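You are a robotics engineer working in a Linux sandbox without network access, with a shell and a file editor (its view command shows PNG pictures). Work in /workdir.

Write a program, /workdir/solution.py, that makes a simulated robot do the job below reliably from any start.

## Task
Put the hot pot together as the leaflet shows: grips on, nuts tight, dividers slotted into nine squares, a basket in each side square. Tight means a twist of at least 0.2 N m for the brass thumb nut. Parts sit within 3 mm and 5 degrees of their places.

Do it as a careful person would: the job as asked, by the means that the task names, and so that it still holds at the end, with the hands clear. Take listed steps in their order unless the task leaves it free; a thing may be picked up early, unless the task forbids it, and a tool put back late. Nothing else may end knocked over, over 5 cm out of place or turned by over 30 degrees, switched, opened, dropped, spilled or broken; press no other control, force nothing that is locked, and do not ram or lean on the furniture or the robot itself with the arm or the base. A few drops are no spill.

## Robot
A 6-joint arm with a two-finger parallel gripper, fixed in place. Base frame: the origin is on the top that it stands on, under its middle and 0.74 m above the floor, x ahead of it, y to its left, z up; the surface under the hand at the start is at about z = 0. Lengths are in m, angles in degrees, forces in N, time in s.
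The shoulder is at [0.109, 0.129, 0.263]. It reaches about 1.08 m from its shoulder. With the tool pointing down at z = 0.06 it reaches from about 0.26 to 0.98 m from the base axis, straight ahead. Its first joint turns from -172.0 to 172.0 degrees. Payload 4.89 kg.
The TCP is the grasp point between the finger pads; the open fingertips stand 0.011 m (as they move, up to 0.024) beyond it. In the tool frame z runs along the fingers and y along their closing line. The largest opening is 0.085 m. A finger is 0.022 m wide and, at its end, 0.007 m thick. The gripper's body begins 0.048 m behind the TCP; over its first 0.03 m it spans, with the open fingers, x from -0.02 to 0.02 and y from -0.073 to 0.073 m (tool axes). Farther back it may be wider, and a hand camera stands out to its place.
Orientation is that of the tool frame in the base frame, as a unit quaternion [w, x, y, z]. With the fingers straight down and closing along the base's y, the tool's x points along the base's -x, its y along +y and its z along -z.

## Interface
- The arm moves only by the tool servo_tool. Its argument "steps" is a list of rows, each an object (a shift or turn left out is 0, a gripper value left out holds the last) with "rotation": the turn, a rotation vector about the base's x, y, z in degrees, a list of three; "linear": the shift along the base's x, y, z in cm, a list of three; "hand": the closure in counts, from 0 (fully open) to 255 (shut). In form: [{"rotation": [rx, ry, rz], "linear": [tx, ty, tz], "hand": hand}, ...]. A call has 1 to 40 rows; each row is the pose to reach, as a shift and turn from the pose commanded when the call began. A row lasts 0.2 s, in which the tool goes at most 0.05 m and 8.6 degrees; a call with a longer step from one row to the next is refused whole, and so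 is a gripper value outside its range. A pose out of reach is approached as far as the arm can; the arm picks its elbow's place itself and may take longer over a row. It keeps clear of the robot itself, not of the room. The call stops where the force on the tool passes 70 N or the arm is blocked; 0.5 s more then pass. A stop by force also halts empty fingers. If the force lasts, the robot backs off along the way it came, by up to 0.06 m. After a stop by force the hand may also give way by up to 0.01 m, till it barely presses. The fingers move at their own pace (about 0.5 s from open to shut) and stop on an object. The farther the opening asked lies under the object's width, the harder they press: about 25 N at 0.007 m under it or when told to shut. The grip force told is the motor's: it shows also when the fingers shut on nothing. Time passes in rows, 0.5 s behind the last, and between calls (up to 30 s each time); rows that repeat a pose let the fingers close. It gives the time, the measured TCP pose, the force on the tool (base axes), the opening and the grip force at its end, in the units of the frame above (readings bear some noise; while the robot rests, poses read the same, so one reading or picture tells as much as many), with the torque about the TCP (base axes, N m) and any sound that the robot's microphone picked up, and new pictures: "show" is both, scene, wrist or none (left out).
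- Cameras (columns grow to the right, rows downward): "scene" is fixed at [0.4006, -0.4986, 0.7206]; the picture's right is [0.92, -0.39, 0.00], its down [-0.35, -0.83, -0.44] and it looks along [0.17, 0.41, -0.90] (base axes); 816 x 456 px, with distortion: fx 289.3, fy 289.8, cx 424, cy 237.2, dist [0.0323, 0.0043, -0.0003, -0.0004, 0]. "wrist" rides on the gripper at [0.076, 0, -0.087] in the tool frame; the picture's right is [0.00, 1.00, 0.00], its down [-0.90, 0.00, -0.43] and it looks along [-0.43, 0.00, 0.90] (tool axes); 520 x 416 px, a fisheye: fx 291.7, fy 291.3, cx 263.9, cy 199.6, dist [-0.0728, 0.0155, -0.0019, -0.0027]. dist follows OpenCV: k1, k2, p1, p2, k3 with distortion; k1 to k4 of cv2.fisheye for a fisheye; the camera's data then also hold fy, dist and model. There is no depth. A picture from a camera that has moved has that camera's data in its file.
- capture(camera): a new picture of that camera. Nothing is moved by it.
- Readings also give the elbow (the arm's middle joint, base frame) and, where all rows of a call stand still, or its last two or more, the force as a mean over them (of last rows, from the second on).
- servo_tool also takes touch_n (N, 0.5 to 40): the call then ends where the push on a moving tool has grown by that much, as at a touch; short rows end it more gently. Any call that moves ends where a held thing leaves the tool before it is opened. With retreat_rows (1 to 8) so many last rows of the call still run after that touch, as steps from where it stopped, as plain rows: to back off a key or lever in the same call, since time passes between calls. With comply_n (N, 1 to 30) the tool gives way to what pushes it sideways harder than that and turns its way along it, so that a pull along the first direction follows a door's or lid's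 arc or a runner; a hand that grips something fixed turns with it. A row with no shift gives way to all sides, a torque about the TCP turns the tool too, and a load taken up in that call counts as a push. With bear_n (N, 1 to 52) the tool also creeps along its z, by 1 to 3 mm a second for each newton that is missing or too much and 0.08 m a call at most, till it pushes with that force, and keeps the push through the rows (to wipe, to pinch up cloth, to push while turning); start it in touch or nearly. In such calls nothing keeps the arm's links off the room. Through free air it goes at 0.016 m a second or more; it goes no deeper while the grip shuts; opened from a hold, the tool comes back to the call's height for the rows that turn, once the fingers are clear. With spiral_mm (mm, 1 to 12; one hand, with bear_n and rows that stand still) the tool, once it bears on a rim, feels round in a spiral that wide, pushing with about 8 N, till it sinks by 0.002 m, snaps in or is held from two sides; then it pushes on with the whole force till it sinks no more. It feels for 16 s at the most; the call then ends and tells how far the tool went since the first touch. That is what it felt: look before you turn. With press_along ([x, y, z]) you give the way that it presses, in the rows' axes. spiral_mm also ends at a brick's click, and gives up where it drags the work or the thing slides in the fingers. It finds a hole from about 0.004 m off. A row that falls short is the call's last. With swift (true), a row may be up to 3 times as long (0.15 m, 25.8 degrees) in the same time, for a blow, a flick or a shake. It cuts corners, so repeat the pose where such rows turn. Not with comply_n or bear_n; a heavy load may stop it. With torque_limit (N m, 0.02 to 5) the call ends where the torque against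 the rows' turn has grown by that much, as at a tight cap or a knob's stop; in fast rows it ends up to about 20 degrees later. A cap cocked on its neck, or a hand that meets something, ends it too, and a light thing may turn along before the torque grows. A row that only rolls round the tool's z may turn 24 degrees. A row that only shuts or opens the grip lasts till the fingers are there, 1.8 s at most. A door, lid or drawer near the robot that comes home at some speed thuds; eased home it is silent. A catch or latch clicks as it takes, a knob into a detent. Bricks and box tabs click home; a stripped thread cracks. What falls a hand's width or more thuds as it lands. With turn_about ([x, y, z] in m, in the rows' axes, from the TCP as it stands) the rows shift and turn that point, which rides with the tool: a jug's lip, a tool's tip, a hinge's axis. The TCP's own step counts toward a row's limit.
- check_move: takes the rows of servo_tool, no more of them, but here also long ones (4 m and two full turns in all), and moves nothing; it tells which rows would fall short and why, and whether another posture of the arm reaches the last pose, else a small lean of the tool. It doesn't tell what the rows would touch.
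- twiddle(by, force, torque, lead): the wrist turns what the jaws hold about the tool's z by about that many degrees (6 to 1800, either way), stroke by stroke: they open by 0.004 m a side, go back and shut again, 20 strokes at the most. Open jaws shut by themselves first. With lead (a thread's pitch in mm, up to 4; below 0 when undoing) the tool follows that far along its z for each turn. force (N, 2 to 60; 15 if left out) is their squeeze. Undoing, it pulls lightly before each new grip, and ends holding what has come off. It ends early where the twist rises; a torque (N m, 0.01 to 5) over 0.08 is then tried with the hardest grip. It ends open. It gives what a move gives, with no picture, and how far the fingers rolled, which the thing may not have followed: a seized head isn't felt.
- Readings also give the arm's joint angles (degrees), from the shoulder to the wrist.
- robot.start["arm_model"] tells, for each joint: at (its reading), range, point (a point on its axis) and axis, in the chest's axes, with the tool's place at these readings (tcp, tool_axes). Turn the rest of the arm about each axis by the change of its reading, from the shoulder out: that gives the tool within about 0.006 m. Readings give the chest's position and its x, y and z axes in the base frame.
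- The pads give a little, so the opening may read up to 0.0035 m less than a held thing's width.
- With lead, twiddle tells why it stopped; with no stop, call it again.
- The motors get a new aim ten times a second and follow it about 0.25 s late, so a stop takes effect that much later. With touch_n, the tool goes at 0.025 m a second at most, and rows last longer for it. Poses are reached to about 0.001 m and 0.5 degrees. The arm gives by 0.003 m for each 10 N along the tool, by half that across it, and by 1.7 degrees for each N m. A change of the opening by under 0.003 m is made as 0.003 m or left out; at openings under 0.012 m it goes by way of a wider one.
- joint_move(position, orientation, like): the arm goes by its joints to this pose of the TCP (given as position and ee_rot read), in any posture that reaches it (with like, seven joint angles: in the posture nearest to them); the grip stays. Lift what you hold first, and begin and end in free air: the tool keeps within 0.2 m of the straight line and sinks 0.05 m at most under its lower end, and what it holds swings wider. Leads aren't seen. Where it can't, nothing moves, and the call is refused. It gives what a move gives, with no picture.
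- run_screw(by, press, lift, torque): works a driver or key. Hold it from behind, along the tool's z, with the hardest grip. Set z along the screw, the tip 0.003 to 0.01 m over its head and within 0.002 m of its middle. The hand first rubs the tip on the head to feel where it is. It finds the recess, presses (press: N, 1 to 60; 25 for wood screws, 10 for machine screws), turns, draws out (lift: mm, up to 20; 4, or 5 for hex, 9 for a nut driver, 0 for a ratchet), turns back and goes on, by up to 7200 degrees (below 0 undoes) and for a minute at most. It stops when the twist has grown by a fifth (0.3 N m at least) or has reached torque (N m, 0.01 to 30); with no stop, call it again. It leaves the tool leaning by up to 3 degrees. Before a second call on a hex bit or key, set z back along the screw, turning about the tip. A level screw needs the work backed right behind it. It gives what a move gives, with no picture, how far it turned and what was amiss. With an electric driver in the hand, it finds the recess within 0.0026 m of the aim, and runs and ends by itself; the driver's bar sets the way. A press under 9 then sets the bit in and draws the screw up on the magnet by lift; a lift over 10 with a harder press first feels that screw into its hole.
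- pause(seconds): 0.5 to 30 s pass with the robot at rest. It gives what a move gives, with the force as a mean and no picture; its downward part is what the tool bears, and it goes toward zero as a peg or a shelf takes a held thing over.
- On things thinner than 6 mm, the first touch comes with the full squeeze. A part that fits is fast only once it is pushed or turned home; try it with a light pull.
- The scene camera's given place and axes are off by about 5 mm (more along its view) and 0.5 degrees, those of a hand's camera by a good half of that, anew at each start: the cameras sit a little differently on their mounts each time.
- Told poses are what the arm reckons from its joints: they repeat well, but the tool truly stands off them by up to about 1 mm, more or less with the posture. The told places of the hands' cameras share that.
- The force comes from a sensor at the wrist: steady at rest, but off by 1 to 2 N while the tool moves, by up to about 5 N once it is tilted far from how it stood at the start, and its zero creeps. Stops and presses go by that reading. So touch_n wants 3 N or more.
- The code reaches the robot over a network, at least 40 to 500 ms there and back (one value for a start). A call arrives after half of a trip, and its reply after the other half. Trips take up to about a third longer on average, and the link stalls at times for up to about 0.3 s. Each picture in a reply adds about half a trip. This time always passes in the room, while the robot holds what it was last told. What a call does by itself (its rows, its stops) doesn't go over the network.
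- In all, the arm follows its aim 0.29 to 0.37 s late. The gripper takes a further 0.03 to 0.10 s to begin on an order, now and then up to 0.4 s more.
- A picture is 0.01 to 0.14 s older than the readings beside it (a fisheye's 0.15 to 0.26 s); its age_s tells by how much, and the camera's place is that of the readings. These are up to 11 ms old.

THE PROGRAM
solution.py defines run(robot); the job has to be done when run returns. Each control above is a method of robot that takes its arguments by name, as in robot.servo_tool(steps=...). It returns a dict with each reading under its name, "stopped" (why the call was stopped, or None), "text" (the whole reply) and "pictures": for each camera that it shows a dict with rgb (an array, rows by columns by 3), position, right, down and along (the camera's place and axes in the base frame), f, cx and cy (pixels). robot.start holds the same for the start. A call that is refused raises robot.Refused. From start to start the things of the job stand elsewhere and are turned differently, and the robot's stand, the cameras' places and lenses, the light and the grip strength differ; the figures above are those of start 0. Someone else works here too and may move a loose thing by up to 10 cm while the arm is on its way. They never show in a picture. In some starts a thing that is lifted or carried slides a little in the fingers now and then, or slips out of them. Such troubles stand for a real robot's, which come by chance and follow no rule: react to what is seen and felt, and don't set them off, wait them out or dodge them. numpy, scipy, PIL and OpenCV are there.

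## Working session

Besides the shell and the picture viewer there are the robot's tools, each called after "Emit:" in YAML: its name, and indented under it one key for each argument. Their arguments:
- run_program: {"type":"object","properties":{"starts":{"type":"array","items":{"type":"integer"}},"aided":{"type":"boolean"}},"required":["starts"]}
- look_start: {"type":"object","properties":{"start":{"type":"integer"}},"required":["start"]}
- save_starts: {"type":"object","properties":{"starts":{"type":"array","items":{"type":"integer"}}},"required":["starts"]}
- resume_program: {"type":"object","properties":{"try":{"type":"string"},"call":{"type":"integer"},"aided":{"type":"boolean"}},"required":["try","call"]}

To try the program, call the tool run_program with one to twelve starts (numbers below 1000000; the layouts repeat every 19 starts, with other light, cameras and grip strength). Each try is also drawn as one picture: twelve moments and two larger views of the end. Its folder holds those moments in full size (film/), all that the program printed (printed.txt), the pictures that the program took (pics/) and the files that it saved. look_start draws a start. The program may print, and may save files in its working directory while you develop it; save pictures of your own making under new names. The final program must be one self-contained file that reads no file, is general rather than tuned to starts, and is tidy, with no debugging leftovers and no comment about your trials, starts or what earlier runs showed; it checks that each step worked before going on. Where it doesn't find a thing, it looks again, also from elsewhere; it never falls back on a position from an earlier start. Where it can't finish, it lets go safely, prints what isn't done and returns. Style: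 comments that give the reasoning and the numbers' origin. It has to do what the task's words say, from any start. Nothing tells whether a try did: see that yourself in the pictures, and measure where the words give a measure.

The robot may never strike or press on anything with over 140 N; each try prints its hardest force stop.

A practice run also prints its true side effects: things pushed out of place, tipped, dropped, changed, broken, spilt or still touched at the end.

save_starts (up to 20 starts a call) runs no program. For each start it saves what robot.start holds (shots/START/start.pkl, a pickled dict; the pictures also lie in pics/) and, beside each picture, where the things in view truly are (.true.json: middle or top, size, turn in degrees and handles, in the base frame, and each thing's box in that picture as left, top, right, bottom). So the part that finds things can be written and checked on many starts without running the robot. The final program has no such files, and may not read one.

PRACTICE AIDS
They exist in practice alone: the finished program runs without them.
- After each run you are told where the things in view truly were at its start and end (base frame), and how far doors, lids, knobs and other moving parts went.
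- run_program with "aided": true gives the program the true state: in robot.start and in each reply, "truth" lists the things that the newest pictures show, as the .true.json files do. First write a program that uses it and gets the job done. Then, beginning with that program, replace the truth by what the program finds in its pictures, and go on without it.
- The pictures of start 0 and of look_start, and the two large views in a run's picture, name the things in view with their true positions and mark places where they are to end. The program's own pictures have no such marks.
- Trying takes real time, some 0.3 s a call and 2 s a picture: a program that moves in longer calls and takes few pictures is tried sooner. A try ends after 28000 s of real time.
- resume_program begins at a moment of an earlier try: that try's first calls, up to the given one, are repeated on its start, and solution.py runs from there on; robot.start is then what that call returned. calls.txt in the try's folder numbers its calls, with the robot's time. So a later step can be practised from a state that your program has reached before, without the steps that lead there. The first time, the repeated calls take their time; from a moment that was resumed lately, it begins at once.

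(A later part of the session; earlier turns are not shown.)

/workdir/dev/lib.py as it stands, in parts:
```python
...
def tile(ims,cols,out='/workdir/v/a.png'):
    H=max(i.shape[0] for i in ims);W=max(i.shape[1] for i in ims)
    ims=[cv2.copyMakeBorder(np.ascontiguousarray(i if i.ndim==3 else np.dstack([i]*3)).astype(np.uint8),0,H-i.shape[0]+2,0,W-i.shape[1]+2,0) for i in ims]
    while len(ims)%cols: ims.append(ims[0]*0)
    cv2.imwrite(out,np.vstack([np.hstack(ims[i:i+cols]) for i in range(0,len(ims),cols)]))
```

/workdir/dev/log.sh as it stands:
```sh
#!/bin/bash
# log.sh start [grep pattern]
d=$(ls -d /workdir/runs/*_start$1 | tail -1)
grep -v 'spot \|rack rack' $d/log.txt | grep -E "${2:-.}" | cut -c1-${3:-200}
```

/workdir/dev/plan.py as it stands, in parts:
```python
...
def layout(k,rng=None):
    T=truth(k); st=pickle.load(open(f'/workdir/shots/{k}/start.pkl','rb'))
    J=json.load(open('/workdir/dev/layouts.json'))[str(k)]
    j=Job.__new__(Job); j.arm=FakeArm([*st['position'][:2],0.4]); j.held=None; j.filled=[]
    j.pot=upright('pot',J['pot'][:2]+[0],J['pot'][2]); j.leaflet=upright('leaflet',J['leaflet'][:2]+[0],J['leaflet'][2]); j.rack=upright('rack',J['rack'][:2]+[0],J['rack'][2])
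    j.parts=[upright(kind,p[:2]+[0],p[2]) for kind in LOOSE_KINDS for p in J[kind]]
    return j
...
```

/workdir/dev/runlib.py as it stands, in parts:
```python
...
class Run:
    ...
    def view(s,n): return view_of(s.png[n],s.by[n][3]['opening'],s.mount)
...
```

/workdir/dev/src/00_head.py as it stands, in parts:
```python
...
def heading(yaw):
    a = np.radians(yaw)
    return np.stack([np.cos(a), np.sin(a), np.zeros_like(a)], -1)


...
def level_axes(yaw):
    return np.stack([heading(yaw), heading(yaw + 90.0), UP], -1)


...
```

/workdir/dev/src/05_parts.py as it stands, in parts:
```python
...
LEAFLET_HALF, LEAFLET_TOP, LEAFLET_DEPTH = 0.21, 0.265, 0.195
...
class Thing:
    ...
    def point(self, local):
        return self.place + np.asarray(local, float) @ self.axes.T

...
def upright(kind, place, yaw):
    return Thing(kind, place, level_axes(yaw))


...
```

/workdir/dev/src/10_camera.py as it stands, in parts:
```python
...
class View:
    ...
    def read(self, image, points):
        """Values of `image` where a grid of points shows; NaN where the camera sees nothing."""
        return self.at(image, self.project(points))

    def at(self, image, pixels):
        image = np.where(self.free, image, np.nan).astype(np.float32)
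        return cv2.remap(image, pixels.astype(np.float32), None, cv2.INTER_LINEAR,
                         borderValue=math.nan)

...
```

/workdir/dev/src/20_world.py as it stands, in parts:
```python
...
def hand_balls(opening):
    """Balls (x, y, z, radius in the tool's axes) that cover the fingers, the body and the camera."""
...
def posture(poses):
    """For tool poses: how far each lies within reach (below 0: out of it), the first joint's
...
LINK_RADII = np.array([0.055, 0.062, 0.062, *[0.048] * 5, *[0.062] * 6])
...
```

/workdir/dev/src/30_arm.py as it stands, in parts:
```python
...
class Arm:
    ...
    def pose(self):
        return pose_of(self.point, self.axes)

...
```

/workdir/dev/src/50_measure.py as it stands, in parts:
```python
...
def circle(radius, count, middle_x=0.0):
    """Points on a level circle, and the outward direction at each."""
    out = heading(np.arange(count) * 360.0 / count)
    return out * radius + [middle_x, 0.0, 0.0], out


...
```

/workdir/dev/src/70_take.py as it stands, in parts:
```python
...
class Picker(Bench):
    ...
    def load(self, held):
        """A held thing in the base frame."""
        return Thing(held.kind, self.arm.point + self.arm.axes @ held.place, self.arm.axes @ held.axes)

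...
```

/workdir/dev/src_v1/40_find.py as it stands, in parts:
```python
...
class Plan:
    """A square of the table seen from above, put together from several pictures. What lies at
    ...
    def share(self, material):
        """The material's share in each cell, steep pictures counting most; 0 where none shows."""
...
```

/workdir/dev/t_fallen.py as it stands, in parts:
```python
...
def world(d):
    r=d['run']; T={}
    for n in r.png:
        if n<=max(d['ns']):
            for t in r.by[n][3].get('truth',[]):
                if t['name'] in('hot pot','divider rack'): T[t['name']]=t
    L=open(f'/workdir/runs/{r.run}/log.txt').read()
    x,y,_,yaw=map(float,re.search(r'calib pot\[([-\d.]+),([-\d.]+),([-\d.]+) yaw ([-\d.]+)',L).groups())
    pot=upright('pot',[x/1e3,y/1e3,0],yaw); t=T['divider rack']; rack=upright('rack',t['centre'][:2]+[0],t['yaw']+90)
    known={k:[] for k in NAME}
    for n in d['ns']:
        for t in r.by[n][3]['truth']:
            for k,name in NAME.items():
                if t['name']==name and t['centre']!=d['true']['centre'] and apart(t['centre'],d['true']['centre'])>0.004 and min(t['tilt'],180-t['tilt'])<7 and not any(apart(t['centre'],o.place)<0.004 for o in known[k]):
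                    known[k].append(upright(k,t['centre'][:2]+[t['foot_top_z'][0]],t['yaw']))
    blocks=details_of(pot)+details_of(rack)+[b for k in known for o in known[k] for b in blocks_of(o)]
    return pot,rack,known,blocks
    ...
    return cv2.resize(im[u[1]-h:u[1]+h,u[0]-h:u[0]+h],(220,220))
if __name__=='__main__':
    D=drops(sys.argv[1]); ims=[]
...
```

```bash
cd /workdir; dev/log.sh 38 . 230 | sed -n '1,200p' | grep -n -A200 'TROUBLE' | head -150
```

```text
48:[144 500.2] TROUBLE the jaws shut to 0.0 mm, which is no nut
49-[144 500.2] == nut
50-[153 523.1] body nut[430.7,-492.0,0.8 yaw -225.16 tilt -4.6,3.9] 6.011 4 ((21 6) (27 160) (31 154) (36 34))
51-[153 523.1] near ((nut[430.7,-492.0,0.8 yaw -225.16 tilt -4.6,3.9] 1))
52-[162 550.3] body nut[430.7,-489.9,-0.7 yaw 90.00 tilt 0.0,-0.0] 1.909e-06 4 ((36 0) (51 173) (158 88) (158 90))
53-[162 550.3] body nut[475.8,-503.2,73.4 yaw -194.72 tilt 0.0,-57.2] 87.15 2 ((194 2) (196 175) (176 88) (175 87))
54-[162 550.3] near ((nut[430.7,-489.9,-0.7 yaw 90.00 tilt 0.0,-0.0] 1) (nut[475.8,-503.2,73.4 yaw -194.72 tilt 0.0,-57.2] 0.2083))
55-[162 550.3] located nut[430.7,-489.9,-0.7 yaw 90.00 tilt 0.0,-0.0] 1.909e-06
56-[162 550.3] == nut
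57-[167 564.6] pot pot with two grips[582.3,-306.7,0.2 yaw 0.42 tilt 0.0,-0.0] 0.9968 [-0.0139  0.0315  0.2205]
58-[172 576.6] hover nut[431.0,-490.1,0.0 yaw -104.93 tilt 0.0,-0.0] 0.875 [ 0.262  -0.203   0.0219]
59-[178 589.8] grasp nut[431.0,-490.1,0.0 yaw 0.00 tilt 0.0,0.0] 255 0 0.0256 [   0.43   -0.49    0.03 -105.21   -0.04   -0.32]
60-[179 591.1] load nut 0 [ 0.0975  0.4846 -0.0031] -0.000697 0.66
61-[182 597.5] pot stands 0.7143 [1.4453 0.3067 0.0018]
62-[187 607.8]   STOP servo_tool stopped in row 11: touch (0.4355 -0.307 0.1076) (-0.4 -0.7 0.8) 0.0256
63-[187 607.8] lowered 0.2011 (-0.4 -0.7 0.8)
64-[197 627.7] grasp nut[436.3,-307.8,77.5 yaw -89.58 tilt 0.0,0.0] 0 0 0.0256 [  0.44  -0.31   0.11 -89.35  -0.    -0.  ]
65-[198 678.8] twiddle [103.3  -89.84] (fingers rolled: 720.0 strokes: 6) (((0.435 -0.306 0.083) -141) ((0.727 -0.304 0.079) -60))
66-[199 730.0] twiddle [102.4  -89.35] (fingers rolled: 720.0 strokes: 6) (((0.435 -0.306 0.081) -135) ((0.727 -0.304 0.079) -59))
67-[200 782.6] twiddle [100.5  -88.86] (fingers rolled: 720.0 strokes: 6) (((0.435 -0.305 0.079) -134) ((0.727 -0.304 0.079) -60))
68-[201 794.7]   STOP twiddle the twist at the wrist rose to the torque asked for (0.4355 -0.3057 0.1004) (-0.3 0.1 0.8) 0.0384
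69-[201 794.7] twiddle [ 100.4  -106.42] (fingers rolled: 8.0 strokes: 2 stopped: the twist at the wrist rose to the torque asked for) (((0.435 -0.305 0.079) -151) ((0.727 -0.304 0.079) -60))
70-[202 811.0] twiddle (fingers rolled: 90.0 strokes: 3)
71-[206 821.5]   STOP servo_tool stopped in row 21: touch (0.4367 -0.3034 0.11) (-0.1 -0.3 1.4) 0
72-[206 821.5] lowered 0.06045 (-0.1 -0.3 1.4)
73-[207 823.5] == divider
74-[210 830.6] divider divider[840.6,-196.0,10.0 yaw 77.50 tilt 0.0,0.0] 0.7303 -0.1603
75-[210 830.6] divider divider[879.7,-205.1,10.0 yaw 77.50 tilt 0.0,0.0] 0.6711 0.6995
76-[210 830.6] divider divider[918.8,-213.3,10.0 yaw 77.50 tilt 0.0,0.0] 0.8774 0.5443
77-[210 830.6] divider divider[801.3,-187.7,10.0 yaw 77.50 tilt 0.0,0.0] 0.8958 0.06455
78-[213 840.4] hover 0.125 0.9692
79-[219 853.4] grasp divider[918.8,-213.3,10.0 yaw 77.50 tilt 0.0,0.0] 180 -20 0.002 [   0.92   -0.22    0.07 -102.56  -20.06    0.16]
80-[222 861.1] pot pot with two grips[581.8,-305.8,0.4 yaw 0.34 tilt -0.0,-0.0] 0.877 [-0.5004  0.9114  0.3665]
81-[227 876.8]   STOP servo_tool stopped in row 39: touch (0.577 -0.2691 0.0615) (0.1 -0.6 0.3) 0.002
82-[227 876.8] lowered 0.3977 (0.1 -0.6 0.3)
83-[232 889.9]   STOP servo_tool stopped in row 21: touch (0.5809 -0.2663 0.0855) (-0.3 -0.3 2.4) 0
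84-[232 889.9] lowered -0.4396 (-0.3 -0.3 2.4)
85-[233 891.8] == divider
86-[236 898.2] divider divider[840.9,-196.9,10.0 yaw 77.50 tilt 0.0,0.0] 0.8807 -0.02344
87-[236 898.2] divider divider[880.1,-204.7,10.0 yaw 77.50 tilt 0.0,0.0] 0.8687 0.6221
88-[236 898.2] divider divider[802.0,-187.4,10.0 yaw 77.50 tilt 0.0,0.0] 0.8287 0.0521
89-[239 908.7] hover -0.125 0.9821
90-[241 914.7] grasp divider[880.1,-204.7,10.0 yaw 77.50 tilt 0.0,0.0] 180 -20 0.002 [   0.88   -0.21    0.07 -102.42  -19.99   -0.12]
91-[244 922.4] pot pot with two grips[581.5,-305.5,0.4 yaw 0.03 tilt -0.0,0.0] 0.8852 [-0.2169  0.2647  0.358 ]
92-[249 938.1]   STOP servo_tool stopped in row 39: touch (0.5771 -0.3401 0.0621) (0 -1 0.4) 0.002
93-[249 938.1] lowered 0.5005 (0 -1 0.4)
94-[254 951.2]   STOP servo_tool stopped in row 21: touch (0.5807 -0.3387 0.0857) (0.1 -0.5 1.7) 0
95-[254 951.2] lowered -0.2396 (0.1 -0.5 1.7)
96-[255 953.2] == divider
97-[258 959.6] divider divider[840.6,-196.5,10.0 yaw 77.50 tilt 0.0,0.0] 0.8776 -0.006048
98-[258 959.6] divider divider[801.8,-187.5,10.0 yaw 77.50 tilt 0.0,0.0] 0.8629 0.06562
99-[261 969.9] hover 0.625 0.9717
100-[267 982.8] grasp divider[840.6,-196.5,10.0 yaw 77.50 tilt 0.0,0.0] 180 -20 0.002 [   0.84   -0.2     0.07 -102.76  -20.35   -0.19]
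101-[270 989.5] pot pot with two grips[581.9,-305.3,0.0 yaw 0.14 tilt -0.0,-0.0] 0.9832 [0.3828 0.2151 0.0005]
102-[275 1005.3]   STOP servo_tool stopped in row 39: touch (0.6177 -0.3084 0.0612) (-0.7 -0.1 1.7) 0.002
103-[275 1005.3] lowered -0.02375 (-0.7 -0.1 1.7)
104-[280 1018.7]   STOP servo_tool stopped in row 22: touch (0.6152 -0.3047 0.0856) (0 -0.2 1.5) 0
105-[280 1018.7] lowered -0.3396 (0 -0.2 1.5)
106-[281 1020.6] == divider
107-[284 1027.0] divider divider[801.7,-187.1,10.0 yaw 77.50 tilt 0.0,0.0] 0.8719 -0.01454
108-[287 1035.1] hover -0.625 0.9664
109-[293 1048.3] grasp divider[801.7,-187.1,10.0 yaw 77.50 tilt 0.0,0.0] 180 -20 0.002 [   0.8    -0.19    0.07 -102.35  -19.8    -0.57]
110-[296 1055.2] pot pot with two grips[582.1,-305.4,0.1 yaw 0.16 tilt 0.0,-0.0] 0.9832 [ 0.2164 -0.0995  0.0574]
111-[301 1071.0]   STOP servo_tool stopped in row 39: touch (0.5454 -0.3095 0.0614) (-0.1 -0.8 1.6) 0.002
112-[301 1071.0] lowered 0.02011 (-0.1 -0.8 1.6)
113-[306 1084.1]   STOP servo_tool stopped in row 22: touch (0.5433 -0.3057 0.0856) (0 0.1 1.8) 0
114-[306 1084.1] lowered -0.3396 (0 0.1 1.8)
115-[307 1086.1] == basket
116-[316 1106.4] hover basket[325.2,-290.4,0.0 yaw -75.03 tilt 0.0,-0.0] 0.877 [-0.6667 -0.6045  0.046 ]
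117-[322 1119.8] grasp basket[325.2,-290.4,0.0 yaw 0.00 tilt 0.0,0.0] 285 0 0.0156 [  0.32  -0.29   0.11 -74.89  -0.14  -0.18]
118-[323 1121.1] load basket 0 [ 0.1934  0.1571 -0.0044] 0.001603 0.875
119-[326 1128.3] pot pot with two grips[582.1,-305.5,-0.0 yaw 0.10 tilt 0.0,0.0] 0.9153 [-0.0426 -0.0697 -0.0464]
120-[331 1144.2]   STOP servo_tool stopped in row 39: touch (0.6551 -0.304 0.1089) (0.2 -0.3 0.9) 0.0156
121-[331 1144.2] lowered -0.1957 (0.2 -0.3 0.9)
122-[334 1149.2] sits basket 0.9444 [ 0.3303  1.1064 -0.0031]
123-[334 1149.2] == basket
124-[341 1164.8] hover basket[225.6,-305.8,0.1 yaw -90.02 tilt 0.0,-0.0] 0.8864 [-0.2232  0.0076  0.0698]
125-[347 1177.9] grasp basket[225.6,-305.8,0.0 yaw 0.00 tilt 0.0,0.0] 270 0 0.016 [  0.23  -0.31   0.11 -89.68   0.08  -0.24]
126-[348 1179.3] load basket 0 [-0.093   0.572  -0.0046] 0.002201 0.7162
127-[349 1181.2]   STOP servo_tool stopped in row 6: the held thing left the tool (0.2251 -0.3044 0.2135) (0.4 -0.4 0) 0
128:[349 1181.2] TROUBLE it slipped out of the fingers
129-[349 1181.2] == basket
130-[362 1215.0] body basket[186.5,-309.5,27.0 yaw 5.93 tilt 44.1,-36.6] 89.29 4 ((-109 89) (21 89) (13 89) (-108 89) (16 89) (-103 89))
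131-[362 1215.0] near ((basket[186.5,-309.5,27.0 yaw 5.93 tilt 44.1,-36.6] 0.9844))
132-[372 1245.5] body basket[187.2,-312.2,27.0 yaw -268.32 tilt 0.0,-57.3] 89.71 4 ((29 89) (-112 90) (16 90) (-127 90) (19 90) (-123 90))
133-[372 1245.5] near ((basket[187.2,-312.2,27.0 yaw -268.32 tilt 0.0,-57.3] 1))
134-[372 1245.5] located basket[187.2,-312.2,27.0 yaw -268.32 tilt 0.0,-57.3] 89.71
135-[372 1245.5] stage 0 574 3
136-[383 1278.4] pinch [  0.16  -0.32   0.04  -0.61  14.19 -15.49] 0.054 [-24.82   0.    18.36] 0.0544 (-0.7 -1.3 0.1)
137-[383 1278.4] lift [ 0.  0. 20.]
138-[392 1305.1]   STOP servo_tool stopped in row 14: touch (0.1829 -0.5925 0.0356) (0.2 -1.7 1.3) 0.0544
139-[392 1305.1] lowered -2.064 (0.2 -1.7 1.3)
140-[392 1305.1] set down [   0.18   -0.59    0.04 -159.58  -60.1    -0.1 ] -2.064
141-[407 1344.1] body basket[175.2,-583.7,2.1 yaw 30.03 tilt 0.9,4.3] 4.355 4 ((-14 4) (71 176) (-3 5) (131 41) (107 38) (127 40))
142-[407 1344.1] near ((basket[175.2,-583.7,2.1 yaw 30.03 tilt 0.9,4.3] 1))
143-[415 1365.4] body basket[178.9,-587.8,-0.4 yaw -255.01 tilt 1.3,-1.0] 1.644 4 ((-35 2) (52 178) (195 78) (126 40) (-32 2) (121 40))
144-[415 1365.4] near ((basket[178.9,-587.8,-0.4 yaw -255.01 tilt 1.3,-1.0] 1))
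145-[415 1365.4] located basket[178.9,-587.8,-0.4 yaw -255.01 tilt 1.3,-1.0] 1.644
146-[415 1365.4] == basket
147:[435 1429.4] TROUBLE the basket does not stand so that it can be taken as usual
148-[435 1429.4] == basket
149-[445 1458.5] body basket[177.9,-586.0,1.1 yaw -195.01 tilt 0.6,-2.5] 2.594 4 ((-31 3) (56 177) (134 41) (130 30) (-30 3) (121 39))
150-[445 1458.5] near ((basket[177.9,-586.0,1.1 yaw -195.01 tilt 0.6,-2.5] 1))
151-[450 1473.1]   STOP servo_tool stopped in row 12: the arm was blocked (hand on something outside) (0.1362 -0.6177 0.3445) (-0.4 -1.3 0.8) 0.0852
152:[450 1473.1] TROUBLE a move ended early: stopped in row 12: the arm was blocked (hand on something outside); the commanded pose is now the measured one
153-[450 1473.1] == basket
154-[450 1473.1] == basket
155-[455 1483.3] hover basket[94.1,-445.6,0.1 yaw 44.98 tilt -0.0,-0.0] 0.7803 [1.2458 0.215  0.0695]
156-[461 1496.4] grasp basket[94.1,-445.6,0.0 yaw 0.00 tilt 0.0,0.0] 45 0 0.0156 [ 0.09 -0.45  0.11 45.03  0.17  0.19]
157-[462 1497.8] load basket 0 [-0.2253 -0.2214 -0.0046] 0.002548 0.7083
158-[465 1506.3] pot pot with two grips[581.9,-305.7,0.1 yaw 0.14 tilt -0.0,0.0] 0.8264 [-0.1549 -0.2438  0.0832]
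159-[466 1515.1]   STOP servo_tool stopped in row 39: touch (0.5816 -0.2316 0.1088) (-0.9 -0.9 1.3) 0.0156
160-[466 1515.1] lowered -0.2942 (-0.9 -0.9 1.3)
161-[469 1520.2] sits basket 1 [ 0.0109 -0.0758  0.0075]
162-[469 1520.2] == basket
163-[474 1530.2] hover basket[575.3,-111.8,0.1 yaw -240.01 tilt -0.0,0.0] 0.8939 [ 0.0779 -0.687   0.0631]
164-[476 1536.3] grasp basket[575.3,-111.8,0.0 yaw 0.00 tilt 0.0,0.0] 120 0 0.016 [  0.58  -0.11   0.11 119.9   -0.1    0.06]
165-[477 1537.7] load basket 0 [ 0.0572  0.5107 -0.0054] 0.00279 0.8514
166-[480 1544.3] pot pot with two grips[581.7,-305.5,0.1 yaw -0.14 tilt 0.0,0.0] 0.8417 [-0.2074  0.2689  0.1404]
167-[485 1560.2]   STOP servo_tool stopped in row 39: touch (0.5073 -0.3047 0.1089) (-0.2 -0.4 0.6) 0.016
168-[485 1560.2] lowered -0.195 (-0.2 -0.4 0.6)
169-[488 1565.3] sits basket 1 [-0.4627 -0.7212  0.0167]
170-[488 1565.3] == basket
171:[512 1641.9] TROUBLE no basket stands on the table
172-[512 1641.9] == basket
173-[522 1672.1] near ()
174-[531 1698.9] near ()
175-[539 1720.3] near ()
176-[548 1748.2] near ()
177-[557 1775.0] near ()
178-[566 1803.0] body basket[180.0,-584.4,2.9 yaw 75.00 tilt 4.3,-0.0] 4.29 3 ((-46 4) (58 178) (65 177) (-37 8) (-40 8) (-41 8))
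179-[566 1803.0] near ((basket[180.0,-584.4,2.9 yaw 75.00 tilt 4.3,-0.0] 1))
180-[571 1817.3]   STOP servo_tool stopped in row 12: the arm was blocked (hand on something outside) (0.1368 -0.6305 0.3459) (-0.5 -0.9 0.4) 0.0852
181:[571 1817.3] TROUBLE a move ended early: stopped in row 12: the arm was blocked (hand on something outside); the commanded pose is now the measured one
182-[571 1817.3] == basket
183-[571 1817.3] == basket
184-[572 1818.5]   STOP servo_tool stopped in row 2: the arm was blocked (0.1397 -0.6306 0.3464) (0.2 -1 0.1) 0.0852
185:[572 1818.5] TROUBLE a move ended early: stopped in row 2: the arm was blocked; the commanded pose is now the measured one
186-[572 1818.5] == basket
187-[572 1818.5] == basket
188-[573 1820.5]   STOP servo_tool stopped in row 3: the arm was blocked (0.1455 -0.6184 0.3455) (-0.4 -1.8 0.4) 0.0852
189:[573 1820.5] TROUBLE a move ended early: stopped in row 3: the arm was blocked; the commanded pose is now the measured one
190-[573 1820.5] == basket
191-[573 1820.5] == basket
192:[593 1876.1] TROUBLE no basket stands on the table
193-[593 1876.1] == basket
194-[603 1907.0] near ()
195-[612 1935.0] near ()
196-[620 1956.4] near ()
197-[629 1984.2] near ()
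```

```bash
cd /workdir; sed -n '/^\[415 /,/^\[451 /p' runs/022_start38/log.txt | cut -c1-220; grep calib runs/022_start38/log.txt
```

```text
[415 1365.4] body basket[178.9,-587.8,-0.4 yaw -255.01 tilt 1.3,-1.0] 1.644 4 ((-35 2) (52 178) (195 78) (126 40) (-32 2) (121 40))
[415 1365.4] near ((basket[178.9,-587.8,-0.4 yaw -255.01 tilt 1.3,-1.0] 1))
[415 1365.4] spot grip ()
[415 1365.4] spot nut ()
[415 1365.4] spot basket ((0.98 0.093 -0.445 0))
[415 1365.4] rack rack[860.3,-200.1,0.0 yaw 77.50 tilt 0.0,0.0]
[415 1365.4] located basket[178.9,-587.8,-0.4 yaw -255.01 tilt 1.3,-1.0] 1.644
[415 1365.4] == basket
[417 1370.2] spot grip ()
[417 1370.2] spot nut ()
[417 1370.2] spot basket ((0.99 0.093 -0.444 0) (0.97 0.177 -0.59 0))
[417 1370.2] rack rack[860.3,-200.1,0.0 yaw 77.50 tilt 0.0,0.0]
[419 1376.9] spot grip ()
[419 1376.9] spot nut ()
[419 1376.9] spot basket ((0.98 0.575 -0.111 0))
[419 1376.9] rack rack[860.3,-200.1,0.0 yaw 77.50 tilt 0.0,0.0]
[421 1383.6] spot grip ()
[421 1383.6] spot nut ()
[421 1383.6] spot basket ((0.99 0.093 -0.444 0) (0.97 0.177 -0.59 0))
[421 1383.6] rack rack[860.3,-200.1,0.0 yaw 77.50 tilt 0.0,0.0]
[423 1390.3] spot grip ()
[423 1390.3] spot nut ()
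[423 1390.3] spot basket ((0.98 0.575 -0.111 0))
[423 1390.3] rack rack[860.3,-200.1,0.0 yaw 77.50 tilt 0.0,0.0]
[425 1397.2] spot grip ()
[425 1397.2] spot nut ()
[425 1397.2] spot basket ((0.99 0.093 -0.442 0) (0.98 0.179 -0.59 0))
[425 1397.2] rack rack[860.3,-200.1,0.0 yaw 77.50 tilt 0.0,0.0]
[427 1404.1] spot grip ()
[427 1404.1] spot nut ()
[427 1404.1] spot basket ((0.98 0.575 -0.111 0))
[427 1404.1] rack rack[860.3,-200.1,0.0 yaw 77.50 tilt 0.0,0.0]
[429 1411.0] spot grip ()
[429 1411.0] spot nut ()
[429 1411.0] spot basket ((0.98 0.093 -0.444 0) (0.97 0.179 -0.59 0))
[429 1411.0] rack rack[860.3,-200.1,0.0 yaw 77.50 tilt 0.0,0.0]
[431 1418.1] spot grip ()
[431 1418.1] spot nut ()
[431 1418.1] spot basket ((0.98 0.575 -0.111 0))
[431 1418.1] rack rack[860.3,-200.1,0.0 yaw 77.50 tilt 0.0,0.0]
[433 1424.8] spot grip ()
[433 1424.8] spot nut ()
[433 1424.8] spot basket ((0.99 0.095 -0.446 0))
[433 1424.8] rack rack[860.3,-200.1,0.0 yaw 77.50 tilt 0.0,0.0]
[435 1429.4] spot grip ()
[435 1429.4] spot nut ()
[435 1429.4] spot basket ((0.99 0.179 -0.59 0) (0.62 0.101 -0.452 0))
[435 1429.4] rack rack[860.3,-200.1,0.0 yaw 77.50 tilt 0.0,0.0]
[435 1429.4] TROUBLE the basket does not stand so that it can be taken as usual
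[435 1429.4] == basket
[445 1458.5] body basket[177.9,-586.0,1.1 yaw -195.01 tilt 0.6,-2.5] 2.594 4 ((-31 3) (56 177) (134 41) (130 30) (-30 3) (121 39))
[445 1458.5] near ((basket[177.9,-586.0,1.1 yaw -195.01 tilt 0.6,-2.5] 1))
[450 1473.1]   STOP servo_tool stopped in row 12: the arm was blocked (hand on something outside) (0.1362 -0.6177 0.3445) (-0.4 -1.3 0.8) 0.0852
[450 1473.1] TROUBLE a move ended early: stopped in row 12: the arm was blocked (hand on something outside); the commanded pose is now the measured one
[450 1473.1] == basket
[450 1473.1] == basket
[452 1477.3] spot grip ()
[452 1477.3] spot nut ()
[452 1477.3] spot basket ((0.98 0.093 -0.446 0))
[452 1477.3] rack rack[860.3,-200.1,0.0 yaw 77.50 tilt 0.0,0.0]
[455 1483.3] hover basket[94.1,-445.6,0.1 yaw 44.98 tilt -0.0,-0.0] 0.7803 [1.2458 0.215  0.0695]
[461 1496.4] grasp basket[94.1,-445.6,0.0 yaw 0.00 tilt 0.0,0.0] 45 0 0.0156 [ 0.09 -0.45  0.11 45.03  0.17  0.19]
[462 1497.8] load basket 0 [-0.2253 -0.2214 -0.0046] 0.002548 0.7083
[465 1506.3] pot pot with two grips[581.9,-305.7,0.1 yaw 0.14 tilt -0.0,0.0] 0.8264 [-0.1549 -0.2438  0.0832]
[466 1515.1]   STOP servo_tool stopped in row 39: touch (0.5816 -0.2316 0.1088) (-0.9 -0.9 1.3) 0.0156
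[466 1515.1] lowered -0.2942 (-0.9 -0.9 1.3)
[469 1520.2] sits basket 1 [ 0.0109 -0.0758  0.0075]
[469 1520.2] == basket
[471 1524.3] spot grip ()
[471 1524.3] spot nut ()
[471 1524.3] spot basket ((0.98 0.575 -0.111 0))
[471 1524.3] rack rack[860.3,-200.1,0.0 yaw 77.50 tilt 0.0,0.0]
[474 1530.2] hover basket[575.3,-111.8,0.1 yaw -240.01 tilt -0.0,0.0] 0.8939 [ 0.0779 -0.687   0.0631]
[476 1536.3] grasp basket[575.3,-111.8,0.0 yaw 0.00 tilt 0.0,0.0] 120 0 0.016 [  0.58  -0.11   0.11 119.9   -0.1    0.06]
[477 1537.7] load basket 0 [ 0.0572  0.5107 -0.0054] 0.00279 0.8514
[480 1544.3] pot pot with two grips[581.7,-305.5,0.1 yaw -0.14 tilt 0.0,0.0] 0.8417 [-0.2074  0.2689  0.1404]
[485 1560.2]   STOP servo_tool stopped in row 39: touch (0.5073 -0.3047 0.1089) (-0.2 -0.4 0.6) 0.016
[485 1560.2] lowered -0.195 (-0.2 -0.4 0.6)
[488 1565.3] sits basket 1 [-0.4627 -0.7212  0.0167]
[488 1565.3] == basket
[490 1570.1] spot grip ()
[490 1570.1] spot nut ()
[490 1570.1] spot basket ()
[490 1570.1] rack rack[860.3,-200.1,0.0 yaw 77.50 tilt 0.0,0.0]
[492 1574.9] spot grip ()
[492 1574.9] spot nut ()
[492 1574.9] spot basket ()
[492 1574.9] rack rack[860.3,-200.1,0.0 yaw 77.50 tilt 0.0,0.0]
[494 1579.6] spot grip ()
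[494 1579.6] spot nut ()
[494 1579.6] spot basket ()
[494 1579.6] rack rack[860.3,-200.1,0.0 yaw 77.50 tilt 0.0,0.0]
[496 1584.3] spot grip ()
[496 1584.3] spot nut ()
[496 1584.3] spot basket ()
[496 1584.3] rack rack[860.3,-200.1,0.0 yaw 77.50 tilt 0.0,0.0]
[500 1600.1] spot grip ()
[500 1600.1] spot nut ()
[500 1600.1] spot basket ()
[500 1600.1] rack rack[860.3,-200.1,0.0 yaw 77.50 tilt 0.0,0.0]
[504 1616.5] spot grip ()
[504 1616.5] spot nut ()
[504 1616.5] spot basket ()
[504 1616.5] rack rack[860.3,-200.1,0.0 yaw 77.50 tilt 0.0,0.0]
[506 1622.9] spot grip ()
[506 1622.9] spot nut ()
[506 1622.9] spot basket ()
[506 1622.9] rack rack[860.3,-200.1,0.0 yaw 77.50 tilt 0.0,0.0]
[508 1628.6] spot grip ()
[508 1628.6] spot nut ()
[508 1628.6] spot basket ()
[508 1628.6] rack rack[860.3,-200.1,0.0 yaw 77.50 tilt 0.0,0.0]
[510 1634.2] spot grip ()
[510 1634.2] spot nut ()
[510 1634.2] spot basket ()
[510 1634.2] rack rack[860.3,-200.1,0.0 yaw 77.50 tilt 0.0,0.0]
[512 1641.9] spot grip ()
[512 1641.9] spot nut ()
[512 1641.9] spot basket ()
[512 1641.9] rack rack[860.3,-200.1,0.0 yaw 77.50 tilt 0.0,0.0]
[512 1641.9] TROUBLE no basket stands on the table
[512 1641.9] == basket
[522 1672.1] near ()
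[522 1672.1] spot grip ()
[522 1672.1] spot nut ()
[522 1672.1] spot basket ()
[522 1672.1] rack rack[860.3,-200.1,0.0 yaw 77.50 tilt 0.0,0.0]
[531 1698.9] near ()
[531 1698.9] spot grip ()
[531 1698.9] spot nut ()
[531 1698.9] spot basket ()
[531 1698.9] rack rack[860.3,-200.1,0.0 yaw 77.50 tilt 0.0,0.0]
[539 1720.3] near ()
[539 1720.3] spot grip ()
[539 1720.3] spot nut ()
[539 1720.3] spot basket ()
[539 1720.3] rack rack[860.3,-200.1,0.0 yaw 77.50 tilt 0.0,0.0]
[548 1748.2] near ()
[548 1748.2] spot grip ()
[548 1748.2] spot nut ()
[548 1748.2] spot basket ()
[548 1748.2] rack rack[860.3,-200.1,0.0 yaw 77.50 tilt 0.0,0.0]
[557 1775.0] near ()
[557 1775.0] spot grip ()
[557 1775.0] spot nut ()
[557 1775.0] spot basket ()
[557 1775.0] rack rack[860.3,-200.1,0.0 yaw 77.50 tilt 0.0,0.0]
[566 1803.0] body basket[180.0,-584.4,2.9 yaw 75.00 tilt 4.3,-0.0] 4.29 3 ((-46 4) (58 178) (65 177) (-37 8) (-40 8) (-41 8))
[566 1803.0] near ((basket[180.0,-584.4,2.9 yaw 75.00 tilt 4.3,-0.0] 1))
[571 1817.3]   STOP servo_tool stopped in row 12: the arm was blocked (hand on something outside) (0.1368 -0.6305 0.3459) (-0.5 -0.9 0.4) 0.0852
[571 1817.3] TROUBLE a move ended early: stopped in row 12: the arm was blocked (hand on something outside); the commanded pose is now the measured one
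[571 1817.3] == basket
[571 1817.3] == basket
[572 1818.5]   STOP servo_tool stopped in row 2: the arm was blocked (0.1397 -0.6306 0.3464) (0.2 -1 0.1) 0.0852
[572 1818.5] TROUBLE a move ended early: stopped in row 2: the arm was blocked; the commanded pose is now the measured one
[572 1818.5] == basket
[572 1818.5] == basket
[573 1820.5]   STOP servo_tool stopped in row 3: the arm was blocked (0.1455 -0.6184 0.3455) (-0.4 -1.8 0.4) 0.0852
[573 1820.5] TROUBLE a move ended early: stopped in row 3: the arm was blocked; the commanded pose is now the measured one
[573 1820.5] == basket
[573 1820.5] == basket
[575 1827.6] spot grip ()
[575 1827.6] spot nut ()
[575 1827.6] spot basket ()
[575 1827.6] rack rack[860.3,-200.1,0.0 yaw 77.50 tilt 0.0,0.0]
[577 1832.3] spot grip ()
[577 1832.3] spot nut ()
[577 1832.3] spot basket ()
[577 1832.3] rack rack[860.3,-200.1,0.0 yaw 77.50 tilt 0.0,0.0]
[579 1837.0] spot grip ()
[579 1837.0] spot nut ()
[579 1837.0] spot basket ()
[579 1837.0] rack rack[860.3,-200.1,0.0 yaw 77.50 tilt 0.0,0.0]
[581 1841.7] spot grip ()
[581 1841.7] spot nut ()
[581 1841.7] spot basket ()
[581 1841.7] rack rack[860.3,-200.1,0.0 yaw 77.50 tilt 0.0,0.0]
[583 1846.3] spot grip ()
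[583 1846.3] spot nut ()
[583 1846.3] spot basket ()
[583 1846.3] rack rack[860.3,-200.1,0.0 yaw 77.50 tilt 0.0,0.0]
[585 1852.2] spot grip ()
[585 1852.2] spot nut ()
[585 1852.2] spot basket ()
[585 1852.2] rack rack[860.3,-200.1,0.0 yaw 77.50 tilt 0.0,0.0]
[587 1857.4] spot grip ()
[587 1857.4] spot nut ()
[587 1857.4] spot basket ()
[587 1857.4] rack rack[860.3,-200.1,0.0 yaw 77.50 tilt 0.0,0.0]
[589 1862.9] spot grip ()
[589 1862.9] spot nut ()
[589 1862.9] spot basket ()
[589 1862.9] rack rack[860.3,-200.1,0.0 yaw 77.50 tilt 0.0,0.0]
[591 1868.5] spot grip ()
[591 1868.5] spot nut ()
[591 1868.5] spot basket ()
[591 1868.5] rack rack[860.3,-200.1,0.0 yaw 77.50 tilt 0.0,0.0]
[593 1876.1] spot grip ()
[593 1876.1] spot nut ()
[593 1876.1] spot basket ()
[593 1876.1] rack rack[860.3,-200.1,0.0 yaw 77.50 tilt 0.0,0.0]
[593 1876.1] TROUBLE no basket stands on the table
[593 1876.1] == basket
[603 1907.0] near ()
[603 1907.0] spot grip ()
[603 1907.0] spot nut ()
[603 1907.0] spot basket ()
[603 1907.0] rack rack[860.3,-200.1,0.0 yaw 77.50 tilt 0.0,0.0]
[612 1935.0] near ()
[612 1935.0] spot grip ()
[612 1935.0] spot nut ()
[612 1935.0] spot basket ()
[612 1935.0] rack rack[860.3,-200.1,0.0 yaw 77.50 tilt 0.0,0.0]
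[620 1956.4] near ()
[620 1956.4] spot grip ()
[620 1956.4] spot nut ()
[620 1956.4] spot basket ()
[620 1956.4] rack rack[860.3,-200.1,0.0 yaw 77.50 tilt 0.0,0.0]
[629 1984.2] near ()
[629 1984.2] spot grip ()
[629 1984.2] spot nut ()
[629 1984.2] spot basket ()
[629 1984.2] rack rack[860.3,-200.1,0.0 yaw 77.50 tilt 0.0,0.0]
[638 2012.0] near ()
[638 2012.0] spot grip ()
[638 2012.0] spot nut ()
[638 2012.0] spot basket ()
[638 2012.0] rack rack[860.3,-200.1,0.0 yaw 77.50 tilt 0.0,0.0]
[647 2038.9] body basket[188.5,-581.3,4.0 yaw 44.99 tilt 8.2,-0.1] 8.237 2 ((-9 8) (77 171) (94 95) (-2 10) (1 25) (0 25))
[647 2038.9] near ((basket[188.5,-581.3,4.0 yaw 44.99 tilt 8.2,-0.1] 0.5833))
[652 2053.7]   STOP servo_tool stopped in row 17: the arm was blocked (hand on something outside) (0.1484 -0.6286 0.2516) (-1.1 -0.7 0.9) 0.0852
[652 2053.7] TROUBLE a move ended early: stopped in row 17: the arm was blocked (hand on something outside); the commanded pose is now the measured one
[652 2053.7] cpu 54.09
[26 67.2] calib pot[581.2,-307.1,-0.0 yaw 0.39 tilt 0.0,-0.0] 0.9705 [-0.0588  1.2165  0.9943] [-0.2767 -0.1712  0.0715] leaflet[560.0,-505.0,0.0 yaw -84.00 tilt 0.0,0.0]
```

View /workdir/runs/022_start38/film.png

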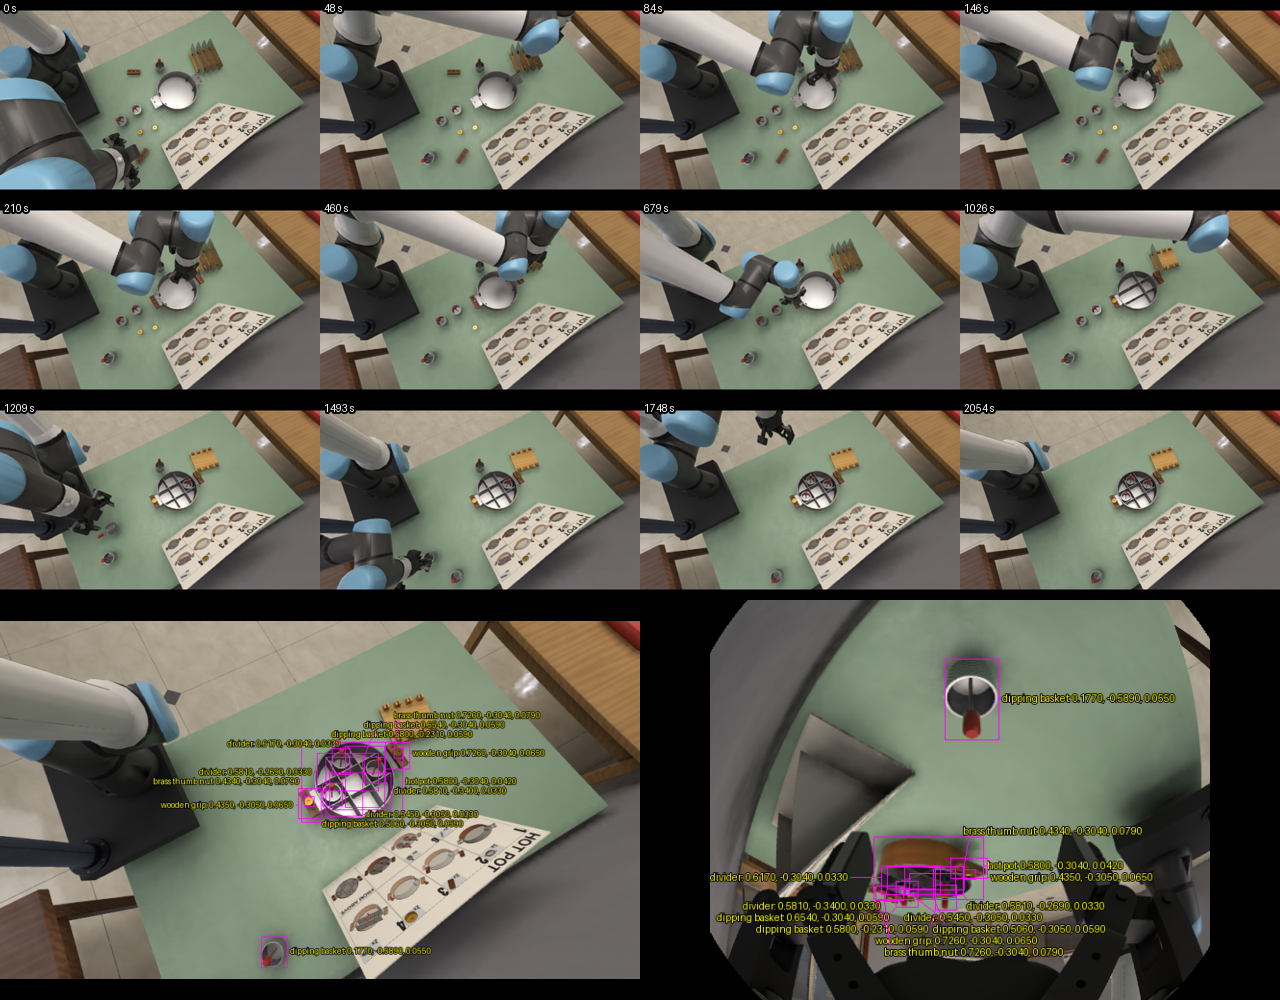

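```bash
cd /workdir; cat dev/lib.py | head -40; python3 - <<'E'
exec(open('/workdir/dev/runlib.py').read())
best={}
for d in sorted(glob.glob('/workdir/runs/0*_start*')):
    k=int(d.split('start')[1])
    if os.path.exists(d+'/log.txt') and os.path.exists(d+'/calls.pkl') and 'calib' in open(d+'/log.txt').read() and int(os.path.basename(d)[:3])>=15: best[k%19]=os.path.basename(d)
print(best)
json.dump(best,open('/workdir/dev/survey_runs.json','w'))
E
```

```text
import glob,json,pickle,os,re,time,sys
for f in sorted(glob.glob('/workdir/dev/src/[0-8][0-9]_*.py')): exec(compile(open(f).read(),f,'exec'))
np.set_printoptions(precision=4,suppress=True,linewidth=200)
def pic_of(png):
    d=json.load(open(png[:-4]+'.json')); d['rgb']=cv2.imread(png)[:,:,::-1].copy(); return d
def view_of(png,opening=0.085,mount=np.zeros(6)): return View(pic_of(png),opening,mount)
def pics(run,cam='wrist'): return sorted(glob.glob(f'/workdir/runs/{run}/pics/*_{cam}.png'))
def truth(start):
    out={}
    for f in glob.glob(f'/workdir/shots/{start%19}/pics/*.true.json'):
        for t in json.load(open(f))['things']:
            l=out.setdefault(t['name'],[])
            if not any(np.hypot(t['centre'][0]-u[0],t['centre'][1]-u[1])<0.01 for u in l): l.append([*t['centre'],t['yaw'],t['tilt']])
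    return out
def tile(ims,cols,out='/workdir/v/a.png'):
    H=max(i.shape[0] for i in ims);W=max(i.shape[1] for i in ims)
    ims=[cv2.copyMakeBorder(np.ascontiguousarray(i if i.ndim==3 else np.dstack([i]*3)).astype(np.uint8),0,H-i.shape[0]+2,0,W-i.shape[1]+2,0) for i in ims]
    while len(ims)%cols: ims.append(ims[0]*0)
    cv2.imwrite(out,np.vstack([np.hstack(ims[i:i+cols]) for i in range(0,len(ims),cols)]))
{3: '021_start41', 0: '022_start38', 1: '018_start1', 10: '021_start48', 11: '021_start49', 12: '018_start12', 2: '022_start40', 4: '018_start4', 5: '021_start43', 6: '021_start44', 7: '022_start7', 8: '021_start46', 9: '022_start9', 13: '021_start51', 14: '021_start52', 15: '019_start15', 16: '019_start16', 17: '021_start55', 18: '020_start18'}
```

```bash
cd /workdir; cat > dev/t_wall.py <<'E'
exec(open('/workdir/dev/runlib.py').read())
S=json.load(open('/workdir/dev/survey_runs.json')); J=json.load(open('/workdir/dev/layouts.json'))
def overview(k):
    r=Run(S[str(k)]); l=[x for x in open(f'/workdir/runs/{r.run}/log.txt') if 'calib' in x][0]
    n=int(l[1:].split()[0]); ns=[m for m in r.png if m<=n]
    a=re.findall(r'(\w+)\[([-\d.]+),([-\d.]+),[-\d.]+ yaw ([-\d.]+)',l)
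    th={q[0]:upright(q[0],[float(q[1])/1e3,float(q[2])/1e3,0],float(q[3])) for q in a}
    return [r.view(m) for m in ns[-10:]],th
if __name__=='__main__':
  ims=[]
  for k in range(19):
    views,th=overview(k); pot=th['pot']; lf=th['leaflet']
    plan=Plan(views,pot.place,0.9,0.0,0.006)
    tot=0;w=1e-9
    for v,px,wt in plan.sights:
        val=np.stack([v.at(v.rgb[...,c],px) for c in range(3)],-1); tot=tot+np.nan_to_num(val)*wt[...,None]; w=w+np.isfinite(val[...,0])*wt
    im=np.clip(tot/w[...,None],0,255).astype(np.uint8)[...,::-1].copy()
    f=lambda p:tuple(int(x) for x in np.round((p[:2]-plan.points[0,0,:2])/0.006))
    cv2.line(im,f(lf.point([LEAFLET_DEPTH,-.9,0])),f(lf.point([LEAFLET_DEPTH,.9,0])),(0,0,255),1)
    cv2.circle(im,f(np.zeros(3)),5,(255,0,0),-1)
    im=im[::-1].copy(); cv2.putText(im,str(k),(5,20),0,0.7,(0,255,255),2); ims.append(im)
  tile(ims,5)
E
python3 dev/t_wall.py
```

```text
(no output)
```

View /workdir/v/a.png

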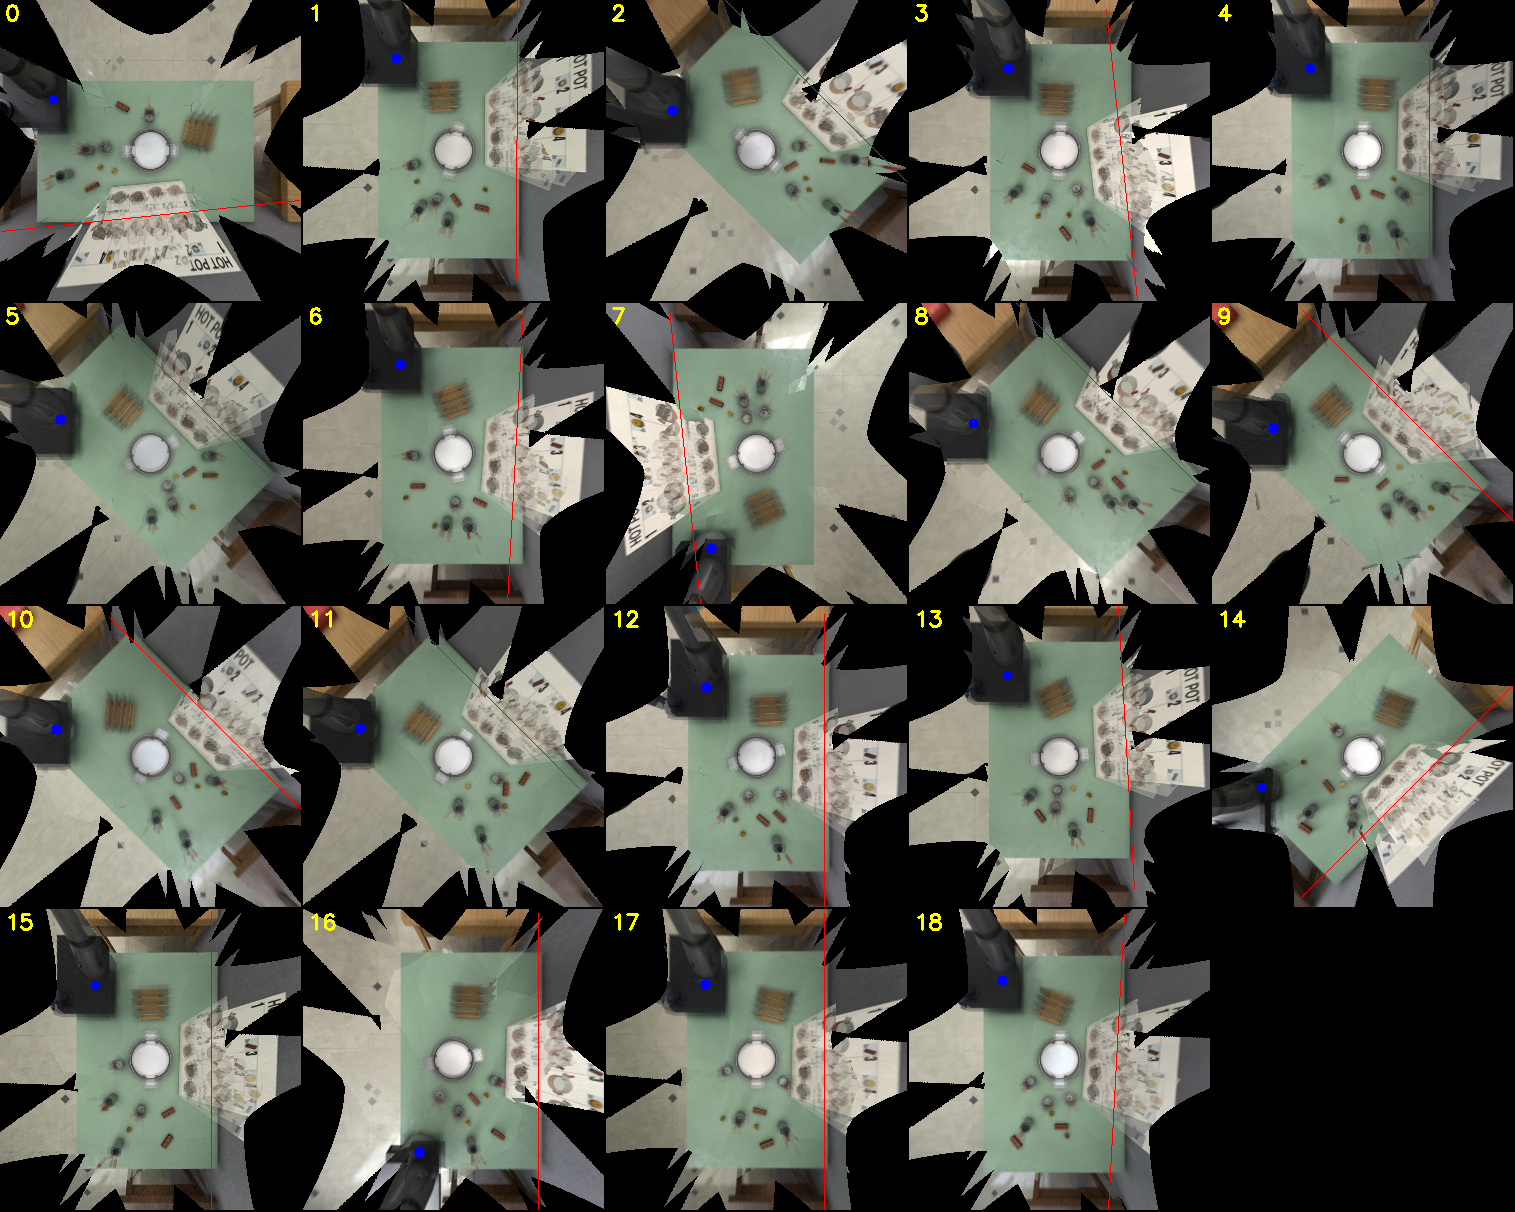

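```bash
cd /workdir; cat > dev/t_wall2.py <<'E'
exec(open('/workdir/dev/t_wall.py').read().split("if __name__")[0])
def spot_wall(views, leaflet):
    plan = Plan(views, leaflet.place, 0.65, 0.0, 0.005)
    table = plan.share("table").ravel()
    points = plan.points.reshape(-1, 3) - leaflet.place
    found = []
    for yaw in leaflet.yaw + np.arange(-12.0, 12.1, 0.5):
        back, side, _ = (points @ level_axes(yaw)).T
        beside = np.abs(np.abs(side) - 0.45) < 0.15
        sums, edges = np.histogram(back[beside], 60, (0.05, 0.35), weights=table[beside])
        means = sums / np.histogram(back[beside], edges)[0]
        step = np.correlate(means, [1, 1, -1, -1]) / 2
        found.append((step.max(), edges[step.argmax() + 2], yaw))
    return max(found)
for k in range(19):
    views,th=overview(k); t=time.time(); s,d,y=spot_wall(views,th['leaflet'])
    print(k,round(s,2),round(d,3),y,th['leaflet'].yaw.round(1),round((th['leaflet'].place+d*heading(y)-th['pot'].place)@heading(y),3),round((th['leaflet'].place+d*heading(y))@heading(y),3),round(time.time()-t,1))
r=Run('022_start38')
for n in (450,571,572,573,652):
    a=r.arm(n); p=a.pose[None]; _,_,l=posture(p); b=hand_balls(0.085); c=a.point+b[:,:3]@a.axes.T
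    print(n,a.pose,(l[0,:,1]-LINK_RADII).round(3)[:4],(c[:,1]-b[:,3]).min().round(3))
E
python3 dev/t_wall2.py
```

```text
0 0.51 0.235 -89.5 -84.0 0.433 0.745 0.2
1 0.67 0.215 0.0 0.0 0.401 0.74 0.2
2 0.36 0.245 45.0 45.0 0.553 0.74 0.1
3 0.75 0.255 1.4210854715202004e-14 6.0 0.437 0.74 0.2
4 0.6 0.22 0.0 0.0 0.428 0.74 0.1
5 0.6 0.235 45.0 45.0 0.449 0.688 0.1
6 0.75 0.245 0.0 -3.0 0.421 0.74 0.1
7 0.55 0.275 -180.5 -174.0 0.509 0.245 0.1
8 0.59 0.24 45.0 45.0 0.501 0.739 0.1
9 0.63 0.26 45.0 45.0 0.418 0.688 0.1
10 0.55 0.235 45.0 45.0 0.455 0.737 0.1
11 0.68 0.255 45.0 45.0 0.459 0.736 0.1
12 0.77 0.23 0.0 0.0 0.443 0.74 0.1
13 0.52 0.225 0.0 3.0 0.431 0.74 0.1
14 0.34 0.29 -44.5 -45.0 0.436 0.737 0.1
15 0.71 0.24 0.0 0.0 0.41 0.74 0.1
16 0.75 0.22 0.0 0.0 0.535 0.74 0.1
17 0.73 0.225 0.0 0.0 0.436 0.74 0.1
18 0.73 0.25 0.0 -3.0 0.396 0.74 0.1
450 [ 0.1362 -0.6177  0.3445 45.7227 25.3205  0.0181] [-0.747 -0.662 -0.254 -0.304] -0.731
571 [ 0.1368 -0.6305  0.3459 45.8297 24.9581  0.0132] [-0.759 -0.674 -0.265 -0.316] -0.744
572 [ 0.1397 -0.6306  0.3464 45.5755 25.1607  0.0478] [-0.759 -0.674 -0.266 -0.316] -0.744
573 [ 0.1455 -0.6184  0.3455 45.5901 25.0143  0.1138] [-0.746 -0.661 -0.254 -0.304] -0.732
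652 [ 0.1484 -0.6286  0.2516 47.8846 25.0679  0.5158] [-0.758 -0.673 -0.282 -0.33 ] -0.744
```

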